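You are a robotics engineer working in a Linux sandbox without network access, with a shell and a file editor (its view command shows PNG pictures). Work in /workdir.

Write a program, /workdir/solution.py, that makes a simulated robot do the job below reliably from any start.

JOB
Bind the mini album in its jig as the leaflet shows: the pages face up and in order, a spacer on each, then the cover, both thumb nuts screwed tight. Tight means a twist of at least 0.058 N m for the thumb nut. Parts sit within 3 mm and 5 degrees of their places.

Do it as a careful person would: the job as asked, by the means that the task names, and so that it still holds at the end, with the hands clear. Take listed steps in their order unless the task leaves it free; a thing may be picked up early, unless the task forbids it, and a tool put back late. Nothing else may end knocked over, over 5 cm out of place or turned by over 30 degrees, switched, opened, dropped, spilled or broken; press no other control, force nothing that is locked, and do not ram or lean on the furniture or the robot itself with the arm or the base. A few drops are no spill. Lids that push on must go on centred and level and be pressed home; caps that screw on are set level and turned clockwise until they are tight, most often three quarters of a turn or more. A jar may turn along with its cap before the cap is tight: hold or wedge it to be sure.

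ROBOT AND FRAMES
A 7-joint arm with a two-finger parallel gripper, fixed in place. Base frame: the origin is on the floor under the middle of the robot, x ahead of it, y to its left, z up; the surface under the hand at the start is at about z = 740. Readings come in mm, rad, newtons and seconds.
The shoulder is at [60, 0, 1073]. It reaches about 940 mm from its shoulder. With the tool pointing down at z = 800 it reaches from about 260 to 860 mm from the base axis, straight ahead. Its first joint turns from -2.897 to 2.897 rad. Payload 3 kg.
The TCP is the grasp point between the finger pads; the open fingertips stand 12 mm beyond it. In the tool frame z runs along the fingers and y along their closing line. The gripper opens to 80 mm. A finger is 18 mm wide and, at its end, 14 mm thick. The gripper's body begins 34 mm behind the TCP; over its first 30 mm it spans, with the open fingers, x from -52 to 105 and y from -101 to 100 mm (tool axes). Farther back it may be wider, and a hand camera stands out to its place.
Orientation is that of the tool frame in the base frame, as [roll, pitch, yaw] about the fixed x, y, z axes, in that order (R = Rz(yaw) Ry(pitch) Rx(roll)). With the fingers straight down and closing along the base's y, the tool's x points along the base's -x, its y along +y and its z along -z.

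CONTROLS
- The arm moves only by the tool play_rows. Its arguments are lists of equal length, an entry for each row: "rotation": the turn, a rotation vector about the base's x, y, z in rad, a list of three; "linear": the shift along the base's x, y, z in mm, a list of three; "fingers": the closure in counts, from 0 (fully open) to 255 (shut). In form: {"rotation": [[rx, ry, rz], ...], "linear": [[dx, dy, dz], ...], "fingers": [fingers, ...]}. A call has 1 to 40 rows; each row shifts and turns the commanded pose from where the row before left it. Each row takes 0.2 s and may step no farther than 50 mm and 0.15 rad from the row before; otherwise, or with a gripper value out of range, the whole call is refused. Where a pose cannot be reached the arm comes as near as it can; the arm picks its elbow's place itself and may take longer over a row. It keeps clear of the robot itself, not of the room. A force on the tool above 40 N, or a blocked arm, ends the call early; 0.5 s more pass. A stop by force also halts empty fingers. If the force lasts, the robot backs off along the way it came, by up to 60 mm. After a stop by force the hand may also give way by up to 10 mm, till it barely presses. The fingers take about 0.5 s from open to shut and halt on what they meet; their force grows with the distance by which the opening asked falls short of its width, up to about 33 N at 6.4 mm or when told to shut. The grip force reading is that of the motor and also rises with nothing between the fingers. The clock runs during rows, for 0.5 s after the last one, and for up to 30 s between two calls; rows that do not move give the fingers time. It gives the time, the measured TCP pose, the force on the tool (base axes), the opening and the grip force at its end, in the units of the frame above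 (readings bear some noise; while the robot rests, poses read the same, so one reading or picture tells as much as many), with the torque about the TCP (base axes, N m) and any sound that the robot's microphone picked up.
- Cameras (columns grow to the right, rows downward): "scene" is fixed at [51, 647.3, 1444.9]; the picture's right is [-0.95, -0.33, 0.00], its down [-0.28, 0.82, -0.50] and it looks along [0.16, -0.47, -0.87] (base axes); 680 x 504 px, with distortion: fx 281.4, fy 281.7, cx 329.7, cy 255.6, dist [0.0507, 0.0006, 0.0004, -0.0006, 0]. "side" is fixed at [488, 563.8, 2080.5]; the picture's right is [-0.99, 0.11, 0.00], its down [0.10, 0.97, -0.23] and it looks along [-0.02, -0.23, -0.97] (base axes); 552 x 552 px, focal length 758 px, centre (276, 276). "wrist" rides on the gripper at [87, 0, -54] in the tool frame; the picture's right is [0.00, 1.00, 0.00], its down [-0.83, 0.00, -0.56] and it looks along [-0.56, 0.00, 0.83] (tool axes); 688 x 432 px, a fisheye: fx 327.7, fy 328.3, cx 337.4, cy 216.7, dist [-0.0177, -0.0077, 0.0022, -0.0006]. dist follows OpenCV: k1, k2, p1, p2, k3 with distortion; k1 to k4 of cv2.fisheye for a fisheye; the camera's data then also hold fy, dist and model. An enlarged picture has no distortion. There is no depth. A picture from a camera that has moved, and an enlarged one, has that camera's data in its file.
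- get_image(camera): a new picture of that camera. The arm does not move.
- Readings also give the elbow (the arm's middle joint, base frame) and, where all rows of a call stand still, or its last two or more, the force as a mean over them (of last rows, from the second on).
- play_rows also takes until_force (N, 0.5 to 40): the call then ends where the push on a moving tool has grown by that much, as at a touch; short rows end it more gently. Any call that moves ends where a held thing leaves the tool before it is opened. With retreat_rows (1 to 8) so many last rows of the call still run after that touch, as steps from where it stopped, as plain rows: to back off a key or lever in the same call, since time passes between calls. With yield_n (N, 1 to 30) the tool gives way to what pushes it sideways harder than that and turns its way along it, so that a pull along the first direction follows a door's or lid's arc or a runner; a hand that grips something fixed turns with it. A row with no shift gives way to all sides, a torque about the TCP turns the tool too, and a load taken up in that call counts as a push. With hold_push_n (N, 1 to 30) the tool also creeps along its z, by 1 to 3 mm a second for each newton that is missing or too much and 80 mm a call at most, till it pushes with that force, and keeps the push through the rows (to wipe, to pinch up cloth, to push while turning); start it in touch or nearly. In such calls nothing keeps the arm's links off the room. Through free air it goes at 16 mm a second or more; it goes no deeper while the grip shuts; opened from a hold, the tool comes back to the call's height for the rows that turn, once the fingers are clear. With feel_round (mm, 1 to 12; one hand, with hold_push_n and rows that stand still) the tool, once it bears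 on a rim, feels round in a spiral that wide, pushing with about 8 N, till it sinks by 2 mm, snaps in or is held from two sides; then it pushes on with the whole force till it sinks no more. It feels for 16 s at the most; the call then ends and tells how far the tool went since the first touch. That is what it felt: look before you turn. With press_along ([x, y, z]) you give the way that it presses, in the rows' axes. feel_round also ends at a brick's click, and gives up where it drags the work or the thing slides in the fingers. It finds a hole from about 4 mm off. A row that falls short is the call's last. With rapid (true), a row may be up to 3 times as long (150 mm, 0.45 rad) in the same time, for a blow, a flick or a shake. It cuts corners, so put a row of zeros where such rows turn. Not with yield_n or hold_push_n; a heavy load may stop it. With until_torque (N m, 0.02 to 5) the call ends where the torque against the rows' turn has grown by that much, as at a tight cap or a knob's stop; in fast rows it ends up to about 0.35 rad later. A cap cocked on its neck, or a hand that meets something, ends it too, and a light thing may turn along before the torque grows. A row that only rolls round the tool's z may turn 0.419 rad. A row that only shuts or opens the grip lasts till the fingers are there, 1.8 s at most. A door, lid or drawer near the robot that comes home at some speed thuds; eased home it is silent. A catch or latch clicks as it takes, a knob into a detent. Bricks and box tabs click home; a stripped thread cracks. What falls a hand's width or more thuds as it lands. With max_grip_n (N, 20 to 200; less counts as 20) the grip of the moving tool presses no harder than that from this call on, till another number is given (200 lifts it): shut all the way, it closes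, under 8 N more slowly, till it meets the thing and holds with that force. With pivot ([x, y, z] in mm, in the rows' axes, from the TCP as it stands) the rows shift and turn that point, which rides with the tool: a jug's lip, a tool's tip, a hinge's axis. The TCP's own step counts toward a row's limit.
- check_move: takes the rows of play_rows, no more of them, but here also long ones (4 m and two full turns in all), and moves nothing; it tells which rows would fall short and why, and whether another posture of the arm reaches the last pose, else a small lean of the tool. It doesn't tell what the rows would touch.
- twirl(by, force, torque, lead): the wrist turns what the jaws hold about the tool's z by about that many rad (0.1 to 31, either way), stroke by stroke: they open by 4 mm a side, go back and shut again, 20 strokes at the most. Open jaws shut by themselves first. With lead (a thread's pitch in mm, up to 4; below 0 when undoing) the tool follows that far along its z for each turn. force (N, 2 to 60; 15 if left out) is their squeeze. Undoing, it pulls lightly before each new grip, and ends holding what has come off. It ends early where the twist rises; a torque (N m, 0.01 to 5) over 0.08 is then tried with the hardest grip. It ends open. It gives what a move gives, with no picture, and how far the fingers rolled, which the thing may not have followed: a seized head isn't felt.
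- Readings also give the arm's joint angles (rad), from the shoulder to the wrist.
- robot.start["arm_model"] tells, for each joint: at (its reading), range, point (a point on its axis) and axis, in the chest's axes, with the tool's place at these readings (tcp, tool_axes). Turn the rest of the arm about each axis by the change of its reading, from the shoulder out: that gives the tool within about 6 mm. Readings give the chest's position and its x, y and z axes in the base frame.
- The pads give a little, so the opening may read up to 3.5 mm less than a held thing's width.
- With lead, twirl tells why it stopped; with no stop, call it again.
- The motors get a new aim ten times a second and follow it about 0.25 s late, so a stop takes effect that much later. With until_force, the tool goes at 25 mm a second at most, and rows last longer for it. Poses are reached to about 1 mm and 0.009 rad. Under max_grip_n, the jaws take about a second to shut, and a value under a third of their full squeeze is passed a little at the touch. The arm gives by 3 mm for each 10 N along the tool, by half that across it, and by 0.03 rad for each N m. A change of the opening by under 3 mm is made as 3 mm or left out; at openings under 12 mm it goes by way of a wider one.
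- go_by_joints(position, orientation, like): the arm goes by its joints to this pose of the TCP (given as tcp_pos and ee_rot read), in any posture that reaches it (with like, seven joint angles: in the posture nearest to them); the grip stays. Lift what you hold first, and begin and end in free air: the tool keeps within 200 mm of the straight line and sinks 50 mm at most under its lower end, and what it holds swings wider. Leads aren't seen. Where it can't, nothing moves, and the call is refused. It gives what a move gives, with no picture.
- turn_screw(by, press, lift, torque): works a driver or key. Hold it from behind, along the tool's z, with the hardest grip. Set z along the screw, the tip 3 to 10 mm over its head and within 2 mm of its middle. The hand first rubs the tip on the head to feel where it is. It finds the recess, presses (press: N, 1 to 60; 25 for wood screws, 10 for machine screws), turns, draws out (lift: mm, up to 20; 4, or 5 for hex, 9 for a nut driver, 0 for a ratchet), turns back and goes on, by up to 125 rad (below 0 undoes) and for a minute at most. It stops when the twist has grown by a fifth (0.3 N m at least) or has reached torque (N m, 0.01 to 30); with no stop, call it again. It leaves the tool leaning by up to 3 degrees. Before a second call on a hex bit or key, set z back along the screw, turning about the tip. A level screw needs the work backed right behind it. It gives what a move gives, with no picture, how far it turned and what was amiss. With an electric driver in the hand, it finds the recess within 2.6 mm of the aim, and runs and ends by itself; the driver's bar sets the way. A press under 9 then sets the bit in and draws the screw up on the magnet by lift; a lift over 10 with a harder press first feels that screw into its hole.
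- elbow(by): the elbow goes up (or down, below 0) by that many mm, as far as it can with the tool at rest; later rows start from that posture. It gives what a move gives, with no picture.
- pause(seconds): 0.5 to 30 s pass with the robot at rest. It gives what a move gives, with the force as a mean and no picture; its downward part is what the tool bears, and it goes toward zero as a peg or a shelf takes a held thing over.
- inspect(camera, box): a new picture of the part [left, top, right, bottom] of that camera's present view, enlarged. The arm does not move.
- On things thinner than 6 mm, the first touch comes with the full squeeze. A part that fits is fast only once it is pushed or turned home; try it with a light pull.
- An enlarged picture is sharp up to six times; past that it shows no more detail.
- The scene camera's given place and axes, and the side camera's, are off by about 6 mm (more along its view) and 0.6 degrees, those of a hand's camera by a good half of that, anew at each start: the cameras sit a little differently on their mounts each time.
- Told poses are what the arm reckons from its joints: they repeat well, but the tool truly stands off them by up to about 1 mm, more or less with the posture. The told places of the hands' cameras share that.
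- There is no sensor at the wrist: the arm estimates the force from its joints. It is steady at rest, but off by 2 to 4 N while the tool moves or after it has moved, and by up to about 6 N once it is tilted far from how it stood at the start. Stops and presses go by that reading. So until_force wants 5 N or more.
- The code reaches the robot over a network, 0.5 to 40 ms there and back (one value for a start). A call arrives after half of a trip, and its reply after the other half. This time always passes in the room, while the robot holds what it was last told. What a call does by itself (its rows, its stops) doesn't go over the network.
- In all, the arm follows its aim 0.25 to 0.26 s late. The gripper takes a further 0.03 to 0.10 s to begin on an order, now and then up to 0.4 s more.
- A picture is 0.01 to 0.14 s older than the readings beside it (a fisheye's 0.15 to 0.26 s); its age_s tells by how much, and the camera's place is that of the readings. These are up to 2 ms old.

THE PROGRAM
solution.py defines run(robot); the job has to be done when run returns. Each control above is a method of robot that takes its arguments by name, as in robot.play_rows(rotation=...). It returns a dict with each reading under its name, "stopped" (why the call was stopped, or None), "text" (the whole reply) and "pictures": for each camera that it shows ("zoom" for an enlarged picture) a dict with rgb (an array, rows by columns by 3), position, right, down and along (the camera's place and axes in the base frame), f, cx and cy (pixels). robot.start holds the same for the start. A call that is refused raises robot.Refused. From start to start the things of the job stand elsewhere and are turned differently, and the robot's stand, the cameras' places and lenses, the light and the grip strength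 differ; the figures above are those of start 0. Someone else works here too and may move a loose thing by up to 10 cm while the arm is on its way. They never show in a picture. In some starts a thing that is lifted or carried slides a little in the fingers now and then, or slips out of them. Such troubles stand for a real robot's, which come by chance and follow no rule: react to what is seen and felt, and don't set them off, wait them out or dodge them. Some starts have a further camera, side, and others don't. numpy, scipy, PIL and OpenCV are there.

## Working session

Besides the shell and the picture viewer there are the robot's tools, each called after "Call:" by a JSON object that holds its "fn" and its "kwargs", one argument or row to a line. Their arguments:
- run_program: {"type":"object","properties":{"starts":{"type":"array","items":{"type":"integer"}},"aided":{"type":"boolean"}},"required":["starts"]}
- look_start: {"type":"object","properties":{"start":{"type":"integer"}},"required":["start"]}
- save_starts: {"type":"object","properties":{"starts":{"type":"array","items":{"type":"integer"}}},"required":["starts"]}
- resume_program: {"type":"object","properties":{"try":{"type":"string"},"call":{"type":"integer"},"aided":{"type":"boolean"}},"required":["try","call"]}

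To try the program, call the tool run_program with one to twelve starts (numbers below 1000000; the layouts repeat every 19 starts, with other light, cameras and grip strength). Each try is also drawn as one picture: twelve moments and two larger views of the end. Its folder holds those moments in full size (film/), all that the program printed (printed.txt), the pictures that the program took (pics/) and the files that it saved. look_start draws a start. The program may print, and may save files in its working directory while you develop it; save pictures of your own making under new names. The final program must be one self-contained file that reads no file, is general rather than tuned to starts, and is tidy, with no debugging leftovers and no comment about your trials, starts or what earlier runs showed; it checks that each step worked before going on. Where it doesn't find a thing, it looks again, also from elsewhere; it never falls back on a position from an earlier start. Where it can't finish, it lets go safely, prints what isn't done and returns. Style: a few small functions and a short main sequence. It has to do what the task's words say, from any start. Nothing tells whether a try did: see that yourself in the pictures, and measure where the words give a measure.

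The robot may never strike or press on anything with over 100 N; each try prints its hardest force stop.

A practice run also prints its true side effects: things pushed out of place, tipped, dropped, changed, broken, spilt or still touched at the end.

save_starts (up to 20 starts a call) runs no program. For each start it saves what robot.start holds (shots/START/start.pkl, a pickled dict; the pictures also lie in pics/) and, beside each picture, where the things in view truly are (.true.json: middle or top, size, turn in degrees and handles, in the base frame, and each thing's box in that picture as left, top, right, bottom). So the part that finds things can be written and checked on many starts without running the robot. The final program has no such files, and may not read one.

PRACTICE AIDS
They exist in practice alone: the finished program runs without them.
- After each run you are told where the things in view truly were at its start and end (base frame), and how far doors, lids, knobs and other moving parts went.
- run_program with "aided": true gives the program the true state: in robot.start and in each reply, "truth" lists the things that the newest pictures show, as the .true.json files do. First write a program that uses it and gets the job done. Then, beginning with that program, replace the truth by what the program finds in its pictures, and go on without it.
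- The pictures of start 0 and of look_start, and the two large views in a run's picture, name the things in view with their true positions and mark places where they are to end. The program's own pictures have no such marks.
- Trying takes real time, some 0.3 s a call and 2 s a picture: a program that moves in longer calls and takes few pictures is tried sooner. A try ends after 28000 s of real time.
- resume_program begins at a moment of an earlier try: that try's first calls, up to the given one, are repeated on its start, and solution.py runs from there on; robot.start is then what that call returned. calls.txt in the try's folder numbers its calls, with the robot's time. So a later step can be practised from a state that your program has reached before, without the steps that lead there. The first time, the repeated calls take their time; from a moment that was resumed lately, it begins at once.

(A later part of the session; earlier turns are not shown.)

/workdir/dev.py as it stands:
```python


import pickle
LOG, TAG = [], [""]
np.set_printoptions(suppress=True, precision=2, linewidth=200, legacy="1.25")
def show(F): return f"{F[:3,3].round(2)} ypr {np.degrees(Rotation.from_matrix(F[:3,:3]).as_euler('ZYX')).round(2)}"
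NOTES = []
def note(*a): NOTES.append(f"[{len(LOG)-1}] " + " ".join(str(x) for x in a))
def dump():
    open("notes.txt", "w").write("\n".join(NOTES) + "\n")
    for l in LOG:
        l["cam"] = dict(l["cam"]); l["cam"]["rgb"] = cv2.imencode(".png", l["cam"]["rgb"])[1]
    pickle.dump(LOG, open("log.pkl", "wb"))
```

View /workdir/v/a.png

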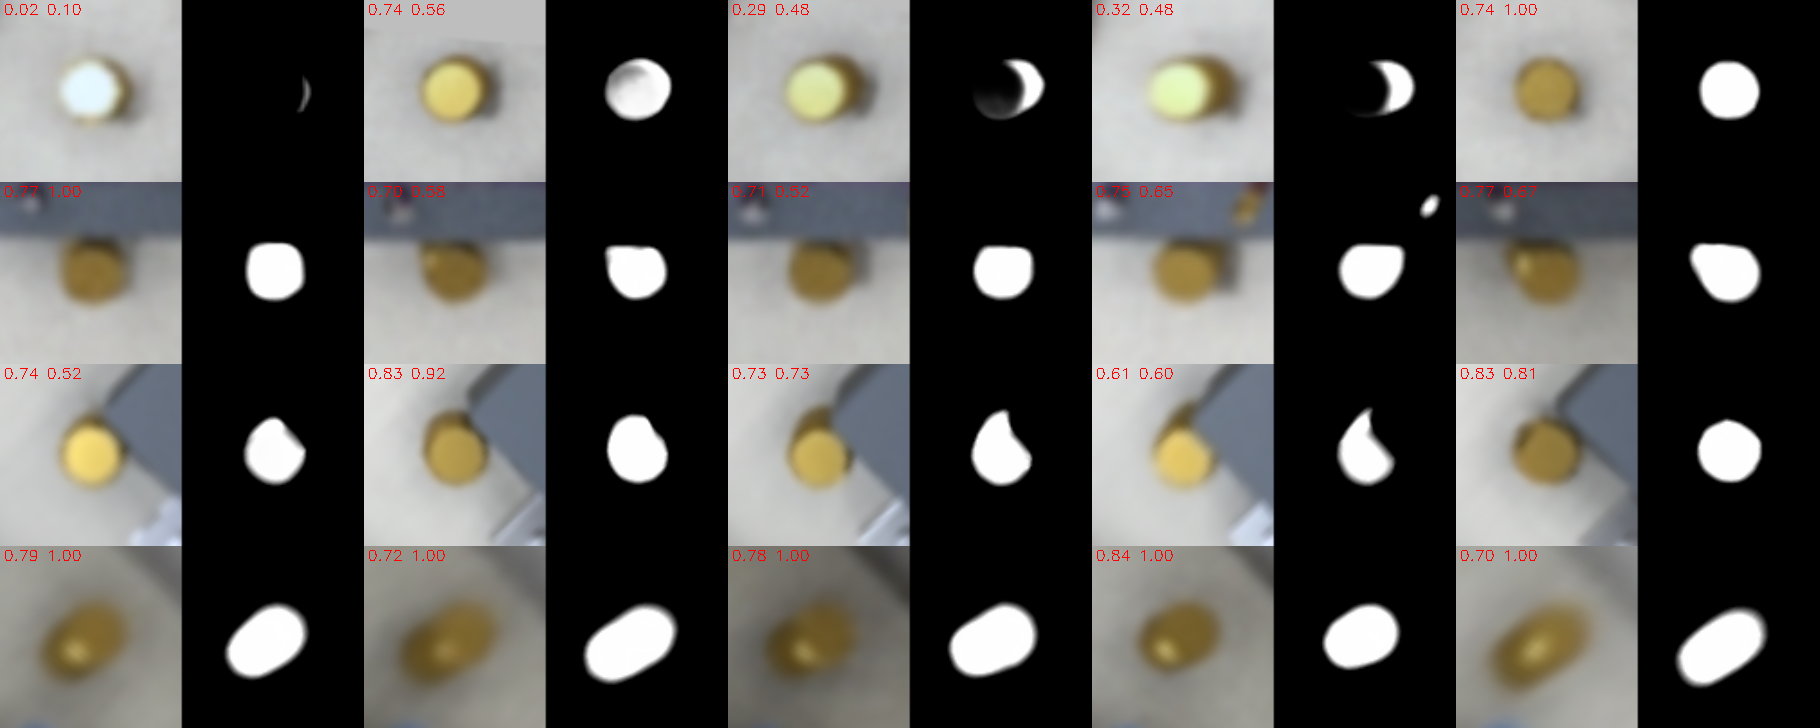

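```bash
cd /workdir && cat build.sh && cat vis.py
```

```text
#!/bin/sh
cd /workdir
if [ "$1" = final ]; then cat vis.py arm.py main.py | grep -v '#D$' > solution.py; else cat vis.py dev.py arm.py ${1:-main.py} > solution.py; fi
python -m py_compile solution.py
from collections import namedtuple
from contextlib import suppress
from dataclasses import dataclass
from functools import partial

import cv2
import numpy as np
from scipy.ndimage import gaussian_filter1d
from scipy.optimize import least_squares
from scipy.spatial.transform import Rotation

UP = np.array([0.0, 0.0, 1.0])
TABLE, REST_TOP, BACK_TOP = 740, 752, 759
POST_X, POST_Y, POST_TOP, THREAD_FOOT, PIN_TOP, PITCH = 45, 21, 41, 32, 7, 0.8


def pose(position=(0, 0, 0), turn=(0, 0, 0)):
    """A 4 x 4 pose from a position and a rotation vector."""
    matrix = np.eye(4)
    matrix[:3, :3] = Rotation.from_rotvec(turn).as_matrix()
    matrix[:3, 3] = position
    return matrix


def level(position, yaw):
    return pose(position, yaw * UP)


def nudged(frame, change):
    return frame @ pose(change[:3], change[3:])


def lifted(frame, by):
    return pose(by * UP) @ frame


def carry(frame, points):
    return np.asarray(points, float) @ frame[:3, :3].T + frame[:3, 3]


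def yaw_of(frame):
    return np.arctan2(frame[1, 0], frame[0, 0])


def tilt_of(frame):
    return np.arccos(min(1.0, abs(frame[2, 2])))


inverse = np.linalg.inv


def grid(xs, ys, z=0.0):
    return np.dstack(np.broadcast_arrays(*np.meshgrid(xs, ys), z))


def box_edge(left, right, low, high, step=2.0, corner=4.0):
    """Points along a rectangle's straight sides: rows of x, y and the outward normal."""
    xs, ys = np.arange(left + corner, right - corner, step), np.arange(low + corner, high - corner, step / 2)
    xs, ys = xs + (left + right - xs[0] - xs[-1]) / 2, ys + (low + high - ys[0] - ys[-1]) / 2
    return [np.array([(x, low, 0, -1) for x in xs]), np.array([(x, high, 0, 1) for x in xs]),
            np.array([(left, y, -1, 0) for y in ys]), np.array([(right, y, 1, 0) for y in ys])]


def ring_edge(x, y, radius, count=24):
    angles = np.arange(count) * 2 * np.pi / count
    normals = np.c_[np.cos(angles), np.sin(angles)]
    return [np.c_[(x, y) + radius * normals, normals]]


def inward(edges):
    return [edge * (1, 1, -1, -1) for edge in edges]


def flat_outline(edges, wall, eye):
    """Rows of x, y, z and the outward normal. Where a wall faces the eye, its colour ends at its foot."""
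    return [np.insert(edge, 2, -wall * (((eye[:2] - edge[:, :2]) * edge[:, 2:]).sum(1) > 0), 1) for edge in edges]


def posts_outline(eye):
    """The flanks and chamfered ends of the posts' threads, in the album back's frame."""
    steps, outline = np.linspace(-3, 3, 49), []
    for x in (-POST_X, POST_X):
        angles = np.arctan2(POST_Y - eye[1], x - eye[0]) + np.clip(steps, -1, 1) * np.pi / 2
        normals = np.c_[np.cos(angles), np.sin(angles)]
        points = np.c_[(x, POST_Y) + 2.5 * normals, POST_TOP - 1 - 3 * np.maximum(abs(steps) - 1, 0)]
        hidden = (((eye - points) * np.insert(normals, 2, 1, 1)).sum(1) < 0) & (abs(steps) < 1)
        outline.append(np.c_[points + hidden[:, None] * np.insert(-normals, 2, 1, 1), normals])
    return outline


def nut_outline(eye):
    """The foot of the nut's wall on the near side and its chamfered top on the far side."""
    (ring,) = flat_outline(ring_edge(0, 0, 9, 48), 10.5, eye)
    slope = np.insert(ring[:, 3:], 2, 1, 1)
    hidden = ((eye - ring[:, :3]) * slope).sum(1) < 0
    ring[hidden, :3] += slope[hidden] * (-1.5, -1.5, 1.5)
    return [ring]


Part = namedtuple("Part", "name colour length width thickness outline cards")


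def board(name, colour, thickness, cards=(), width=58, wall=0):
    """A flat part. Its frame lies in the middle of its top face, with y toward the holes."""
    edges = box_edge(-70, 70, -width / 2, width / 2)
    for card in cards:
        edges += inward(box_edge(*card))
    if cards:
        edges += inward(ring_edge(-POST_X, POST_Y, 3.4) + ring_edge(POST_X, POST_Y, 3.4))
    return Part(name, colour, 140, width, thickness, partial(flat_outline, edges, wall), cards)


CARDS = [(-63, -23, -23.2, 8), (23, 63.2, -23.2, 8)]
BRASS = (0.19, -0.70)
HEART = board("heart page", (0.71, 0.07), 2, CARDS)
STAR = board("star page", (0.14, -0.76), 2, CARDS)
LEAF = board("leaf page", (-0.36, -0.25), 2, CARDS)
BUTTERFLY = board("butterfly page", (-0.40, 0.39), 2, CARDS)
FLOWER = board("flower page", (0.30, 0.19), 2, CARDS)
COVER = board("album cover", (0.27, 0.45), 3, [(-40, 40.5, -22.4, 5)])
BACK = board("album back", (0.28, 0.46), 3)
SPACER = board("spacer strip", (0.12, -0.21), 4, width=16, wall=4)
NUT = Part("thumb nut", BRASS, 18, 18, 10.5, nut_outline, ())
POSTS = Part("posts", BRASS, 0, 0, 0, posts_outline, ())


class View:
    """A picture with its camera model. `mount` corrects the camera's told place."""

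    def __init__(self, camera, mount=np.eye(4), white=None):
        self.camera, self.mount = camera, mount
        self.told = pose(camera["position"])
        self.told[:3, :3] = np.column_stack([camera["right"], camera["down"], camera["along"]])
        self.rgb = cv2.GaussianBlur(camera["rgb"].astype(np.float32), (0, 0), 0.7) + 8
        pixels = self.rgb[::4, ::4].reshape(-1, 3)
        pale = pixels[(pixels.min(1) > 0.65 * pixels.max(1)) & (pixels.max(1) < 258)]
        self.white = np.median(pale[pale.sum(1) >= np.percentile(pale.sum(1), 60)], 0) if white is None else white

    @property
    def frame(self):
        return self.told @ self.mount

    def project(self, points):
        camera = self.camera
        x, y, z = np.moveaxis(carry(inverse(self.frame), points), -1, 0)
        k = camera.get("dist", np.zeros(5))
        if camera.get("model") == "fisheye":
            radius = np.hypot(x, y) + 1e-9
            angle = np.minimum(np.arctan2(radius, z), 1.5)
            scale = angle * np.polyval([*k[3::-1], 1], angle ** 2) / radius
            u, v = x * scale, y * scale
        else:
            u, v = np.clip(np.array([x, y]) / np.maximum(z, 1), -2, 2)
            r2 = u * u + v * v
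            scale = np.polyval([k[4], k[1], k[0], 1], r2) + 2 * k[2] * v + 2 * k[3] * u
            u, v = u * scale + k[3] * r2, v * scale + k[2] * r2
        return np.stack([camera["cx"] + camera["f"] * u, camera["cy"] + camera.get("fy", camera["f"]) * v], -1) - 0.5

    def sample(self, pixels):
        """White-balanced colours at a 2-D array of pixel positions; white outside the picture."""
        colours = cv2.remap(self.rgb, pixels.astype(np.float32), None, cv2.INTER_LINEAR, borderValue=self.white.tolist())
        return (colours / self.white).astype(np.float32)

    def plan(self, centre, reach, step):
        """The level plane through `centre` as seen from above: its points and their colours."""
        ticks = np.arange(-reach, reach + step, step)
        points = centre + grid(ticks, ticks)
        return points, self.sample(self.project(points))


def chroma(colours):
    """log R/G + i log B/G, which is near zero on the bare table."""
    logs = np.log(colours)
    return logs[..., 0] - logs[..., 1] + 1j * (logs[..., 2] - logs[..., 1])


def likeness(colours, colour):
    """How much each colour has this hue and saturation, from 0 to 1."""
    ratio = chroma(colours) / complex(*colour)
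    strength = np.clip((abs(ratio) - 0.35) / 0.35, 0, 1) * np.clip((2.0 - abs(ratio)) / 0.5, 0, 1)
    return (strength * np.exp(-(np.angle(ratio) / 0.3) ** 4)).astype(np.float32)


def match_edges(part, view, frame, reach):
    """Looks across each edge of the part, `reach` mm to both sides, for where its colour ends."""
    edges = part.outline(carry(inverse(frame), view.frame[:3, 3]))
    points, normals = np.vstack(edges)[:, :3], np.insert(np.vstack(edges)[:, 3:], 2, 0, 1)
    pixels = view.project(carry(frame, points))
    along = view.project(carry(frame, points + 0.1 * np.cross(UP, normals))) - pixels
    outward = view.project(carry(frame, points + 0.1 * normals)) - pixels
    across = along[:, ::-1] * (1, -1) / (np.linalg.norm(along, axis=1, keepdims=True) + 1e-9)
    per_mm = 10 * (across * outward).sum(1)
    across *= np.sign(per_mm)[:, None]
    span = np.maximum(reach * abs(per_mm), 2.0)
    offsets = np.arange(-np.ceil(span.max()) - 3, np.ceil(span.max()) + 3.1, 0.5)
    colours = view.sample(pixels[:, None] + offsets[:, None] * across[:, None])
    for strip in np.split(colours, np.cumsum([len(edge) for edge in edges[:-1]])):
        strip[:] = gaussian_filter1d(strip, 0.7, axis=0)
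    like = likeness(colours, part.colour)
    ending = np.clip(np.roll(like, 4, 1) - np.roll(like, -4, 1), 0, 1) * (abs(offsets) <= span[:, None])
    score = ending * np.linalg.norm(np.gradient(colours, axis=1), axis=2)
    best = np.clip(score.argmax(1), 1, len(offsets) - 2)
    rows = np.arange(len(best))
    before, peak, after = (score[rows, best + k] for k in (-1, 0, 1))
    shift = offsets[best] + 0.25 * (after - before) / np.maximum(2 * peak - before - after, 1e-9)
    pixels += shift[:, None] * across
    inside = ((pixels > 4) & (pixels < np.array(view.rgb.shape[1::-1]) - 5)).all(1)
    found = inside & (ending[rows, best] > 0.35) & (before > 0) & (after > 0)
    weights = np.concatenate([np.full(len(edge), 1 / len(edge) / len(edges)) for edge in edges])
    return points[found], pixels[found], across[found], weights[found]


def misfit(view, frame, matches, limit=1e3):
    """How many pixels each matched edge lies off the model; errors beyond `limit` count little more."""
    points, pixels, across, _ = matches
    return limit * np.arctan(((view.project(carry(frame, points)) - pixels) * across).sum(1) / limit)


LYING = np.array([3, 3, 3, 0.002, 0.002, 0.1])
LOOSE = np.array([3, 3, 3, 0.05, 0.05, 0.1])
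SLIDING = np.array([1, 1, 0.001, 1e-5, 1e-5, 0.02])
THREADED = np.array([0.1, 0.1, 3, 0.05, 0.01, 0.005])
WIDE = (8, 4, 2.5, 1.5, 0.8, 0.5)


def fit(part, view, guess, slack=LYING, reaches=(4, 2.5, 1.5, 0.8, 0.5)):
    """The part's pose that best explains the view, and the share of its edges that are seen there."""
    change = np.zeros(6)
    for reach in reaches:
        matches = match_edges(part, view, nudged(guess, change), reach)
        change = least_squares(lambda c: np.r_[misfit(view, nudged(guess, c), matches, 1.5 * reach), c / slack],
                               change, x_scale=[1, 1, 1, 0.01, 0.01, 0.01], max_nfev=15).x
    frame = nudged(guess, change)
    return frame, matches[3] @ (abs(misfit(view, frame, matches)) < 1.2)


def match_album(view, guess):
    """The edges of the album back and of its posts."""
    back = fit(BACK, view, guess, reaches=(10, 6, 4, 2, 1))[0]
    posts = fit(POSTS, view, back, reaches=(3, 2, 1))[0]
    return [np.concatenate(pair) for pair in zip(match_edges(BACK, view, back, 0.5), match_edges(POSTS, view, posts, 0.5))]


def calibrate(views, album):
    """The wrist camera's mounting error and the album back's pose, from several views of the back."""
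    matches = [match_album(view, album) for view in views]

    def errors(x):
        for view in views:
            view.mount = pose(x[:3], x[3:6])
        misfits = [misfit(view, nudged(album, x[6:]), edges, 3) for view, edges in zip(views, matches)]
        return np.concatenate([*misfits, x[8:11] / (0.05, 0.0004, 0.0004)])

    best = least_squares(errors, np.zeros(12), x_scale=[1, 1, 1, 0.01, 0.01, 0.01] * 2).x
    return pose(best[:3], best[3:6]), nudged(album, best[6:])


def beyond(part, x, y):
    """How far these points of the part's frame lie outside its outline."""
    return np.hypot(x, y) - 9 if part is NUT else np.maximum(abs(x) - part.length / 2, abs(y) - part.width / 2)


def stencil(part, yaw, step):
    """A filter that gives 1 where the part's colour fills the part's shape and nothing around it."""
    ticks = np.arange(-1, 1.001, 1 / np.ceil((np.hypot(part.length, part.width) / 2 + 8) / step))
    ticks = ticks * (len(ticks) // 2) * step
    spot = (ticks[None] + 1j * ticks[:, None]) * np.exp(-1j * yaw)
    x, y = spot.real, spot.imag
    outside = beyond(part, x, y)
    for left, right, low, high in part.cards:
        outside[(x > left) & (x < right) & (y > low) & (y < high)] = 3
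    own, other = outside < 0, (outside > 1) & (outside < 7)
    return (own / own.sum() - other / other.sum()).astype(np.float32)


def search(part, view, centre, reach, step=2.0, count=1):
    """The best places for the part, lying level at the height of `centre`: (score, pose), best first."""
    points, colours = view.plan(centre, reach, step)
    like = likeness(colours, part.colour)
    yaws = [0.0] if part is NUT else np.radians(np.arange(0, 360 if part.cards else 180, 4))
    scores = np.array([cv2.filter2D(like, -1, stencil(part, yaw, step), borderType=cv2.BORDER_CONSTANT) for yaw in yaws])
    best, found = scores.max(0), []
    for _ in range(count):
        row, column = np.unravel_index(best.argmax(), best.shape)
        place = level(points[row, column], yaws[scores[:, row, column].argmax()])
        found.append((best[row, column], place))
        x, y, _ = np.moveaxis(carry(inverse(place), points), -1, 0)
        best[(abs(x) < part.length * 0.7) & (abs(y) < part.width * 0.7)] = -1
    return found


def clutter(view, part, frame):
    """Points on the table round the part; where it is not bare, at the height of a page on its rest."""
    points, colours = view.plan(lifted(frame, -part.thickness / 2)[:3, 3], 130, 3)
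    x, y, _ = np.moveaxis(carry(inverse(frame), points), -1, 0)
    points[..., 2] = np.where((abs(chroma(colours)) > 0.15) & (beyond(part, x, y) > 7), BACK_TOP, TABLE)
    return points.reshape(-1, 3)


def leaflet_points(views, album):
    """Points on the leaflet that leans behind the jig, from its parallax between two views side by side."""
    ground = grid(np.arange(-800, 800, 2), np.arange(60, 760, 2))
    greys = [np.uint8(np.clip(160 * view.sample(view.project(carry(album, ground))).mean(2), 0, 255)) for view in views]
    matcher = cv2.StereoBM_create(64, 11)
    matcher.setTextureThreshold(900)
    matcher.setUniquenessRatio(25)
    matcher.setSpeckleWindowSize(150)
    matcher.setSpeckleRange(8)
    shift = matcher.compute(*greys) / 8
    eye, other = (carry(inverse(album), view.frame[:3, 3]) for view in views)
    cloud = (ground + (eye - ground) * (shift / (shift + np.linalg.norm(eye - other)))[..., None])[shift > 5][::10]
    if len(cloud) < 300:
        return np.zeros((0, 3))

    def sheet(x):
        return pose((0, x[0], 0), x[1] * UP) @ pose(turn=(x[2], 0, 0))

    best = least_squares(lambda x: carry(inverse(sheet(x)), cloud)[:, 2], (np.median(cloud[:, 1]), 0, np.pi / 2),
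                         loss="cauchy", f_scale=5, x_scale=(100, 1, 1)).x
    along, _, off = carry(inverse(sheet(best)), cloud).T
    left, right = np.percentile(along[abs(off) < 6], (1, 99))
    note("leaflet", best.round(2), round(left), round(right))  #D
    return carry(album @ sheet(best), grid(np.linspace(left - 5, right + 5, 50), np.arange(-20, 300, 8), 3)).reshape(-1, 3)
```

```bash
cd /workdir && cat arm.py && cat dev.py
```

```text
CROSSING = 835
FINGERTIP = 12
ZOOM = [184, 70, 494, 420]
HALF_TURN = pose(turn=np.pi * UP)
QUARTER_TURN = pose(turn=np.pi / 2 * UP)


class Slipped(Exception):
    """The held thing is no longer in the fingers."""


class Unfinished(Exception):
    """The job cannot be taken further."""


def hand_over(frame, offset=(0, 0, 0)):
    """The tool pose with the fingers pointing at the face of `frame` and closing along its y."""
    return frame @ pose(offset, (0, np.pi, 0))


def backed(tool, by):
    return tool @ pose(-by * UP)


def wrap(angle):
    return (angle + np.pi) % (2 * np.pi) - np.pi


def wrist_twist(tool):
    """About how far the last joint stands from the middle of its range at this tool pose."""
    return wrap(yaw_of(tool) + np.pi - np.arctan2(tool[1, 3], tool[0, 3] - 60) - np.pi / 4)


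def crowding(tool, opening, obstacles):
    """Grows steeply as the fingers, the hand, its camera or the wrist come near any of the points."""
    x, y, z = carry(inverse(tool), obstacles).T
    boxes = [(-9, 9, opening / 2, opening / 2 + 14, FINGERTIP), (-21, 21, -102, 102, -37), (-52, 0, -16, 16, -48),
             (0, 110, -25, 25, -51), (-45, 45, -45, 45, -120)]
    gaps = [np.max([back - x, x - front, inner - abs(y), abs(y) - outer, z - end], 0).min()
            for back, front, inner, outer, end in boxes]
    return np.exp(-np.array(gaps) / 6).sum()


def path(start, end, step, twist):
    """Poses along a straight line, turning the short way unless the wrist's `twist` leaves no room for it."""
    shift = end[:3, 3] - start[:3, 3]
    spin = wrap(yaw_of(end) - yaw_of(start))
    twist += spin + wrap(wrist_twist(end) - wrist_twist(start) - spin)
    spin += wrap(twist) - twist
    lean = Rotation.from_matrix((pose(turn=spin * UP) @ start)[:3, :3].T @ end[:3, :3]).as_rotvec()
    count = int(np.ceil(max(np.linalg.norm(shift) / step, (abs(spin) + np.linalg.norm(lean)) / 0.14) - 0.01))
    poses = []
    for part in np.linspace(0, 1, count + 1)[1:]:
        poses.append(pose(turn=part * spin * UP) @ start @ pose(turn=part * lean))
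        poses[-1][:3, 3] = start[:3, 3] + part * shift
    return poses


class Arm:
    """Keeps track of the commanded pose, the fingers and the wrist camera's corrections."""

    def __init__(self, robot):
        self.robot, self.reading = robot, robot.start
        self.aim, self.fingers, self.mount, self.white = self.tool, 0, np.eye(4), None

    @property
    def tool(self):
        return pose(self.reading["tcp_pos"], Rotation.from_euler("xyz", self.reading["ee_rot"]).as_rotvec())

    def play(self, poses, **options):
        """One row for each pose; False if the call ended early. What is rounded off a row goes into the next."""
        for first in range(0, len(poses), 40):
            shifts, turns = [], []
            for target in poses[first:first + 40]:
                shifts.append(np.round(target[:3, 3] - self.aim[:3, 3], 1))
                turns.append(np.round(Rotation.from_matrix(target[:3, :3] @ self.aim[:3, :3].T).as_rotvec(), 3))
                position = self.aim[:3, 3] + shifts[-1]
                self.aim = pose(turn=turns[-1]) @ self.aim
                self.aim[:3, 3] = position
            self.reading = self.robot.play_rows(rotation=np.array(turns).tolist(), linear=np.array(shifts).tolist(),
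                                                fingers=[self.fingers] * len(turns), **options)
            if self.reading["stopped"] or "out of reach" in self.reading["text"]:
                note("STOP", (self.reading["stopped"] or self.reading["text"].split("out of reach")[1])[:90], self.reading["tcp_pos"], self.reading["force"], self.reading["width"], self.reading["clock"])  #D
                self.aim = self.tool
                if "left the tool" in self.reading["text"]:
                    raise Slipped
                return False
        return True

    def move(self, *targets, step=35, rest=3, **options):
        """Goes through the targets. Coming to rest in free air, it draws its record of the aim toward the reading."""
        poses, twist = [], -self.reading["joint angles"][6] - np.pi / 4
        for start, end in zip((self.aim, *targets), targets):
            poses += path(start, end, step, twist)
        arrived = self.play(poses + [targets[-1]] * rest, **options)
        error = inverse(self.aim) @ self.tool
        if rest and np.linalg.norm(error[:3, 3]) < 1.2:
            self.aim = self.aim @ pose(0.3 * error[:3, 3], 0.3 * Rotation.from_matrix(error[:3, :3]).as_rotvec())
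        return arrived

    def travel(self, target, album):
        """Up over the posts, across in front of the leaflet, and down."""
        ends = [lifted(end, max(0, CROSSING - end[2, 3])) for end in (self.aim, target)]
        fronts = [pose(min(0, 30 - (inverse(album) @ end)[1, 3]) * album[:3, 1]) @ end for end in ends]
        return self.move(ends[0], step=12, rest=0) and self.move(*fronts, ends[1], target)

    def open(self, width=80):
        self.fingers = int(round(255 * (1 - min(width, 80) / 80)))
        self.play([self.aim] * 2)

    def shut(self, force=20):
        self.fingers = 255
        self.play([self.aim] * 2, max_grip_n=force)
        return self.reading["width"]

    def twirl(self, by, torque):
        """Screws what stands between the jaws; True if the twist rose to the torque."""
        self.reading = self.robot.twirl(by=by, lead=PITCH, torque=torque)
        self.aim, self.fingers = self.tool, int(255 * (1 - self.reading["width"] / 80))
        note("twirl", torque, self.reading["stopped"], self.reading.get("fingers rolled"), self.reading["tcp_pos"], self.reading["force"], self.reading["width"], self.reading["joint angles"][6], "CRACK" * ("crack" in self.reading["text"]))  #D
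        if "hold nothing" in self.reading["text"]:
            raise Slipped
        return "rose to the torque" in self.reading["text"]

    def look(self, box=None):
        reply = self.robot.inspect(camera="wrist", box=box) if box else self.robot.get_image(camera="wrist")
        LOG.append(dict(cam=reply["pictures"]["zoom" if box else "wrist"], tool=self.tool, aim=self.aim.copy(), mount=self.mount, white=self.white, tag=TAG[0]))  #D
        return View(reply["pictures"]["zoom" if box else "wrist"], self.mount, self.white)


import pickle
LOG, TAG = [], [""]
np.set_printoptions(suppress=True, precision=2, linewidth=200, legacy="1.25")
def show(F): return f"{F[:3,3].round(2)} ypr {np.degrees(Rotation.from_matrix(F[:3,:3]).as_euler('ZYX')).round(2)}"
NOTES = []
def note(*a): NOTES.append(f"[{len(LOG)-1}] " + " ".join(str(x) for x in a))
def dump():
    open("notes.txt", "w").write("\n".join(NOTES) + "\n")
    for l in LOG:
        l["cam"] = dict(l["cam"]); l["cam"]["rgb"] = cv2.imencode(".png", l["cam"]["rgb"])[1]
    pickle.dump(LOG, open("log.pkl", "wb"))
```

```bash
cd /workdir && cat main.py && cat t20.py && cat dbg.py
```

```text
ORDER = [HEART, SPACER, STAR, SPACER, LEAF, SPACER, BUTTERFLY, SPACER, FLOWER, SPACER, COVER]
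VIEWPOINTS = [(0, 0.5), (120, 0.15), (-120, 0.15), (0, -0.2), (-120, 0.5), (120, 0.5)]
BENCH_SIDE = 348
TIGHT, TIGHT_ENOUGH = 0.11, 0.075


@dataclass
class Bench:
    """The album back's pose, points on the fixed things around it, and the height of the stack."""
    album: np.ndarray
    fixtures: np.ndarray
    height: float = 0

    def seat(self, part, bottom=None, x=0):
        """The part's pose on the posts, with its underside on the stack or `bottom` above the album back."""
        y = POST_Y if part in (SPACER, NUT) else 0
        return self.album @ pose((x, y, part.thickness + (self.height if bottom is None else bottom)))

    def obstacles(self):
        stack = grid(np.linspace(-70, 70, 20), np.linspace(-29, 29, 9), self.height).reshape(-1, 3)
        posts = grid([x + side for x in (-POST_X, POST_X) for side in (-7, 7)], (POST_Y - 7, POST_Y + 7), POST_TOP + 4)
        return np.vstack([self.fixtures, carry(self.album, stack), *carry(self.album, posts)])


def overview(album, x, lean):
    """A tool pose high above the bench; with a lean of 0.5 the camera looks straight down."""
    return hand_over(album @ QUARTER_TURN, (-40, -x, 290)) @ pose(turn=(0, lean, 0))


def facing_away(frame):
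    return frame if frame[:3, 1] @ frame[:3, 3] > 0 else frame @ HALF_TURN


def first_views(arm):
    """The pictures of the start, then new ones with the hand raised and turned."""
    yield from map(View, arm.robot.start["pictures"].values())
    for turn in (0, -1.3, 2.6):
        arm.move(lifted(arm.aim, 30) @ pose(turn=turn * UP))
        yield arm.look()
        yield View(arm.robot.get_image(camera="scene")["pictures"]["scene"])


def find_album(arm):
    """The album back's pose, with y toward the posts."""
    for view in first_views(arm):
        score, guess = search(BACK, view, np.array([250, 0, BACK_TOP]), 700, 4)[0]
        note("album guess", round(score, 2), show(guess))  #D
        if score > 0.6:
            arm.move(overview(facing_away(guess), *VIEWPOINTS[0]))
            view = arm.look()
            score, guess = search(BACK, view, guess[:3, 3], 100)[0]
            frame, share = fit(BACK, view, guess)
            note("album", round(score, 2), round(share, 2), show(frame))  #D
            if score > 0.7 and share > 0.7:
                arm.white = view.white
                return facing_away(level([*frame[:2, 3], BACK_TOP], yaw_of(frame)))
    raise Unfinished("the jig with the album back was not found")


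def survey(arm):
    """Finds the album, calibrates the wrist camera on it and measures what the hand must keep clear of."""
    album, views, pair = find_album(arm), [], []
    for x in (-40, 40):
        arm.move(overview(album, x, -0.2))
        pair.append(arm.look())
    for yaw, roll, pitch, height in ((1.57, 0, 0, 111), (3.1, 0, 0, 75), (1.57, 0, 0.5, 91), (0, 0.4, 0.4, 91),
                                     (0, -0.4, 0.4, 91), (0, 0, 0, 56)):
        arm.move(hand_over(album @ pose(turn=yaw * UP), (0, 0, height)) @ pose(turn=(roll, pitch, 0)))
        views.append(arm.look(ZOOM))
    arm.mount, album = calibrate(views, album)
    album, share = fit(POSTS, views[-1], album, SLIDING, (2, 1, 0.5))
    note("mount", show(arm.mount), "album", show(album), round(share, 2))  #D
    if share < 0.4:
        raise Unfinished("the posts of the album back were not found")
    for view in pair:
        view.mount = arm.mount
    side = grid(np.arange(-300, 400, 10), np.arange(-20, 260, 10), BENCH_SIDE).reshape(-1, 3)[:, (2, 0, 1)]
    return Bench(album, np.vstack([leaflet_points(pair, album), carry(album, side)]))


def opening_for(part):
    return part.width + (4 if part is SPACER else 10)


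def holds(part, frame):
    """The ways to take the part, plainest first: its pose, and the tool's pose in its frame."""
    if part is NUT:
        return [(frame @ pose(turn=yaw * UP), hand_over(pose(6.5 * UP)) @ pose(turn=(0, lean, 0)))
                for lean in (0, -0.25, 0.25, -0.4, 0.4) for yaw in np.radians(np.arange(0, 360, 15))]
    return [(frame, hand_over(turn, (x, 0, FINGERTIP - 3.5))) for x in (0, -18, 18) for turn in (np.eye(4), HALF_TURN)]


def drawback(part, frame, hold, obstacles, failed):
    """What speaks against a hold: little room, a lean or an offset, the wrist's limit, an earlier failure."""
    tool = frame @ hold
    awkward = 1.5 * tilt_of(hold) + abs(hold[0, 3]) / 40 + 0.2 * (hold[1, 1] < 0) + 0.02 * abs(wrist_twist(tool) + 1)
    tried = sum(np.linalg.norm((tool - other)[:3, 3]) < 10 and abs(tool - other)[:3, :3].max() < 0.3 for other in failed)
    return crowding(tool, opening_for(part), obstacles) + awkward + 5 * (abs(wrist_twist(tool)) > 2.7) + 3 * tried


def sightings(view, bench, part):
    """The poses of loose parts of this kind that the view shows."""
    centre = np.array([*carry(bench.album, (0, -20, 0))[:2], (TABLE if part is NUT else REST_TOP) + part.thickness])
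    posts = view.project(carry(bench.album, [(x, POST_Y, POST_TOP) for x in (-POST_X, POST_X)]))
    for score, guess in search(part, view, centre, 440, count=7 if part in (SPACER, NUT) else 2):
        if part is NUT or part is SPACER and guess[:3, 1] @ bench.album[:3, 1] < 0:
            guess = guess @ HALF_TURN
        frame, share = fit(part, view, guess)
        note("  seen", round(score, 2), round(share, 2), carry(inverse(bench.album), frame[:3, 3]).round())  #D
        on_post = np.linalg.norm(view.project(frame[:3, 3]) - posts, axis=1).min() < 10
        if score > 0.4 and share > 0.6 and not on_post:
            yield frame, share


def grasp(arm, bench, part, frame, hold):
    """Looks at the part from close by and takes it; gives its pose in the tool frame, or None."""
    if not arm.travel(backed(frame @ hold, 62), bench.album):
        return None
    frame, share = fit(part, arm.look(ZOOM), frame, LYING if part is NUT else LOOSE, WIDE)
    note("close", part.name, round(share, 2), show(frame), "twist", round(wrist_twist(arm.aim), 2), arm.reading["joint angles"][6])  #D
    if share < 0.6:
        return None
    grip = frame @ hold
    arm.open(opening_for(part))
    arm.move(backed(grip, 30), grip, step=3, until_force=8)
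    note("at grip", (arm.tool - grip)[:3, 3].round(1), arm.reading["force"])  #D
    if np.linalg.norm((arm.tool - grip)[:3, 3]) < 2.7 and abs(arm.shut() - part.width) < 3:
        return inverse(arm.tool) @ frame
    note("GRASP FAILED", arm.reading["width"])  #D
    arm.open(opening_for(part))
    arm.move(backed(grip, 62), step=12)
    arm.open()
    return None


def fetch(arm, bench, part, known=None):
    """Takes the part from its known pose, or looks for it from one viewpoint after another."""
    held, failed = None if known is None else grasp(arm, bench, part, *holds(part, known)[0]), []
    for viewpoint in 2 * VIEWPOINTS:
        if held is not None:
            return held
        arm.travel(overview(bench.album, *viewpoint), bench.album)
        view, options = arm.look(), []
        for place, share in sightings(view, bench, part):
            obstacles = np.vstack([bench.obstacles(), clutter(view, part, place)])
            options += [(drawback(part, *option, obstacles, failed) + 8 * (1 - share), *option) for option in holds(part, place)]
        if options and min(cost for cost, _, _ in options) < 15:
            cost, frame, hold = min(options, key=lambda option: option[0])
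            note("hold", round(cost, 2), show(inverse(bench.album) @ frame), "lean", round(tilt_of(hold), 2), hold[0, 3], hold[1, 1])  #D
            held = grasp(arm, bench, part, frame, hold)
            failed.append(frame @ hold)
    raise Unfinished(f"no {part.name} could be found and taken")


def in_hand(arm, part, held, view):
    """The part's pose in the tool frame as the view shows it."""
    frame, share = fit(part, view, arm.tool @ held, LYING if part is NUT else LOOSE)
    arm.seen = frame, share  #D
    if arm.reading["width"] < part.width - 4:
        raise Slipped
    return inverse(arm.tool) @ frame


def put_down(arm, bench, part, place, held):
    arm.travel(lifted(place, 10) @ inverse(held), bench.album)
    arm.move(lifted(place, -1) @ inverse(held), step=1.5, until_force=6)


def hole_places(part, frame):
    return carry(frame, [(x, 0 if part is SPACER else POST_Y, 0) for x in (-POST_X, POST_X)])


def thread_on(arm, bench, part, held):
    """Lowers the part over the posts in stages, aiming anew where it shifts or catches below the threads."""
    origin = arm.tool @ held
    levels = [POST_TOP + 3, POST_TOP - 3.5, THREAD_FOOT + 2, max(THREAD_FOOT - 3.5, bench.height - 1)]
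    arm.travel(lifted(bench.seat(part, levels[0]), 3) @ inverse(held), bench.album)
    stage = misses = 0
    while stage < len(levels) and misses < 10:
        spread = 0.4 * (misses > 0) * np.array([np.cos(2.4 * misses), np.sin(2.4 * misses), 0])
        target = bench.seat(part, levels[stage]) @ pose(spread * (stage < 2) + (0.2 * (stage > 1), 0, 0))
        arm.move(target @ inverse(held), step=3)
        view = arm.look(ZOOM)
        held = in_hand(arm, part, held, view)
        error = hole_places(part, arm.tool @ held) - hole_places(part, target)
        posts, share = fit(POSTS, view, bench.album, SLIDING, (2, 1, 0.5))
        note("  level", levels[stage], "err", (error @ bench.album[:3, :3]).round(2).tolist(), "q", round(arm.seen[1], 2), "posts", ((inverse(bench.album) @ posts @ pose((0, 21, 0)))[:2, 3] - (0, 21)).round(2), round(share, 2), "off", (hole_places(part, inverse(posts) @ arm.tool @ held)[:, :2] - [(-45, 21), (45, 21)]).round(2).tolist(), "F", arm.reading["force"][2], "held", held[:3, 3].round(1))  #D
        if stage > 0 and share > 0.45 and part is not STAR:
            bench.album = posts
        if error[:, 2].max() < (1.9 if stage else 1.2) and (stage or abs(error).max() < 1.2):
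            stage += 1
        else:
            stage, misses = 1 if stage > 1 else 0, misses + 1
    if stage == 0:
        put_down(arm, bench, part, origin, held)
    elif stage == len(levels):
        floor = max(PIN_TOP, bench.height + 4 * (part is SPACER))
        bottom = max(bench.height, floor + 1 + FINGERTIP - held[2, 3] - part.thickness)
        arm.move(bench.seat(part, min(bottom, levels[-1])) @ inverse(held), step=3, until_force=8)


def look_on_posts(arm, bench, part, x=0):
    """The part's pose if it is on the posts, else None, and whether it is down on the stack."""
    arm.travel(hand_over(bench.album @ QUARTER_TURN, (0, -x, 111)), bench.album)
    arm.open()
    view, seat = arm.look(ZOOM), bench.seat(part, x=x)
    fits = [fit(part, view, lifted(seat, rise), THREADED) for rise in np.arange(0, POST_TOP - bench.height, 5)]
    frame, share = max(fits, key=lambda result: result[1])
    note("PLACED", part.name, show(inverse(seat) @ frame), [round(q, 2) for f, q in fits], arm.reading["clock"])  #D
    if share < (0.3 if part is NUT else 0.55):
        return None, False
    return frame, abs(frame[2, 3] - seat[2, 3]) < 2.5 and tilt_of(frame) < 0.08


def add_layer(arm, bench, part):
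    hanging = None
    TAG[0] = f"{part.name} {bench.height}"  #D
    for _ in range(6):
        with suppress(Slipped):
            thread_on(arm, bench, part, fetch(arm, bench, part, hanging))
        arm.open(part.width + 6)
        hanging, seated = look_on_posts(arm, bench, part)
        if seated:
            bench.height += part.thickness
            return
    raise Unfinished(f"the {part.name} is not down on the posts")


def bring_nut(arm, bench, tip):
    """Brings a nut over the post's tip; one that is askew in the fingers is set on the cover and taken again."""
    upright, known = inverse(holds(NUT, tip)[0][1]), None
    for _ in range(4):
        held = fetch(arm, bench, NUT, known)
        arm.travel(lifted(tip, 6) @ inverse(held), bench.album)
        seen = in_hand(arm, NUT, held, arm.look(ZOOM))
        note("nut in hand", show(inverse(upright) @ held), show(inverse(upright) @ seen), round(arm.seen[1], 2))  #D
        if tilt_of(held) < 0.1 and np.linalg.norm((seen - held)[:3, 3]) < 1.8:
            break
        known = bench.album @ pose((0, -8, bench.height + NUT.thickness))
        put_down(arm, bench, NUT, known, seen)
        arm.open(opening_for(NUT))
        arm.move(lifted(arm.aim, 30), step=12)
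        arm.open()
    else:
        raise Unfinished("a thumb nut could not be taken straight")
    return held


def screw_down(arm):
    """Turns the nut until two tries in a row end at the torque."""
    arm.shut(200)
    stops = 0
    for torque in 5 * [TIGHT] + 2 * [TIGHT_ENOUGH]:
        stops = stops + 1 if arm.twirl(2 if stops else 20, torque) else 0
        if stops == 2:
            return True
    return False


def add_nut(arm, bench, x):
    TAG[0] = f"nut {x}"  #D
    tight, standing = False, None
    for _ in range(5):
        with suppress(Slipped):
            if standing is None:
                tip = bench.seat(NUT, POST_TOP, x)
                grip = lifted(tip, -3.5) @ inverse(bring_nut(arm, bench, tip))
            else:
                grip = standing @ holds(NUT, standing)[0][1]
                arm.travel(lifted(grip, 20), bench.album)
                arm.open(opening_for(NUT))
            arm.move(grip, step=1.5)
            note("on tip", (arm.tool - grip)[:3, 3].round(1), arm.reading["force"])  #D
            tight = screw_down(arm)
        arm.open(opening_for(NUT))
        standing, seated = look_on_posts(arm, bench, NUT, x)
        if tight and seated:
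            return
    raise Unfinished("a thumb nut is not screwed down tight")


def run(robot):
    arm = Arm(robot)
    try:
        bench = survey(arm)
        for part in ORDER:
            add_layer(arm, bench, part)
        for x in (-POST_X, POST_X):
            add_nut(arm, bench, x)
        note("DONE", arm.reading["clock"])  #D
    except Unfinished as trouble:
        print("Not done:", trouble)
    finally:  #D
        dump()  #D
from dbg import *
import solution as S, glob, time
S.note=lambda *a: print(*a)
for d in sorted(glob.glob('runs/015_*')):
    print(d)
    L=load(d[5:]); album=pickle.load(open(d+'/album.pkl','rb'))
    V=lambda l: S.View(l['cam'],l['mount'],l['white'])
    side = S.grid(np.arange(-300, 400, 10), np.arange(-20, 260, 10), S.BENCH_SIDE).reshape(-1, 3)[:, (2, 0, 1)]
    bench=S.Bench(album,np.vstack([S.leaflet_points([V(L[8]),V(L[9])],album),carry(album,side)]),33)
    for k in (7,10):
      view=V(L[k])
      for part in (S.NUT,S.FLOWER)[:1+(k==7)]:
        t=time.time(); S.note=lambda *a: None
        for place,share in S.sightings(view,bench,part):
            obs=np.vstack([bench.obstacles(),S.clutter(view,part,place)])
            o=sorted([(S.drawback(part,*op,obs,[]),*op) for op in S.holds(part,place)],key=lambda o:o[0])
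            print('  ',k,part.name,round(share,2),carry(inverse(album),place[:3,3]).round(),[(round(float(c),2),round(np.degrees(yaw_of(inverse(album)@f))),round(float(h[0,2]),2),float(h[0,3])) for c,f,h in o[:3]],round(time.time()-t,1))
        S.note=lambda *a: print(*a)
from vis import *
import vis; vis.note=print
import pickle
np.set_printoptions(suppress=True,precision=2,linewidth=200)
def show(F): return f"{F[:3,3].round(2)} ypr {np.degrees(Rotation.from_matrix(F[:3,:3]).as_euler('ZYX')).round(2)}"
def overlay(part,view,F,reach=0.5,scale=1,im=None):
    if im is None: im=cv2.resize(view.camera['rgb'],None,fx=scale,fy=scale,interpolation=cv2.INTER_CUBIC)
    P=np.vstack(part.outline(carry(inverse(F),view.frame[:3,3])))[:,:3]
    for u in view.project(carry(F,P)): cv2.circle(im,tuple(int(x) for x in np.round(((u+.5)*scale-.5)*16)),12,(255,255,255),-1,cv2.LINE_AA,4)
    for u in match_edges(part,view,F,reach)[1]: cv2.circle(im,tuple(int(x) for x in np.round(((u+.5)*scale-.5)*16)),12,(0,255,0),-1,cv2.LINE_AA,4)
    return im
def save(n,im): cv2.imwrite(n,np.ascontiguousarray(im[:,:,::-1]))
def load(run):
    import glob
    L=pickle.load(open(glob.glob(f'runs/{run}*/log.pkl')[0],'rb'))
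    for l in L: l['cam']['rgb']=cv2.imdecode(l['cam']['rgb'],1)
    return L
def view_of(l): return View(l['cam'],l['mount'],l['white'])
```

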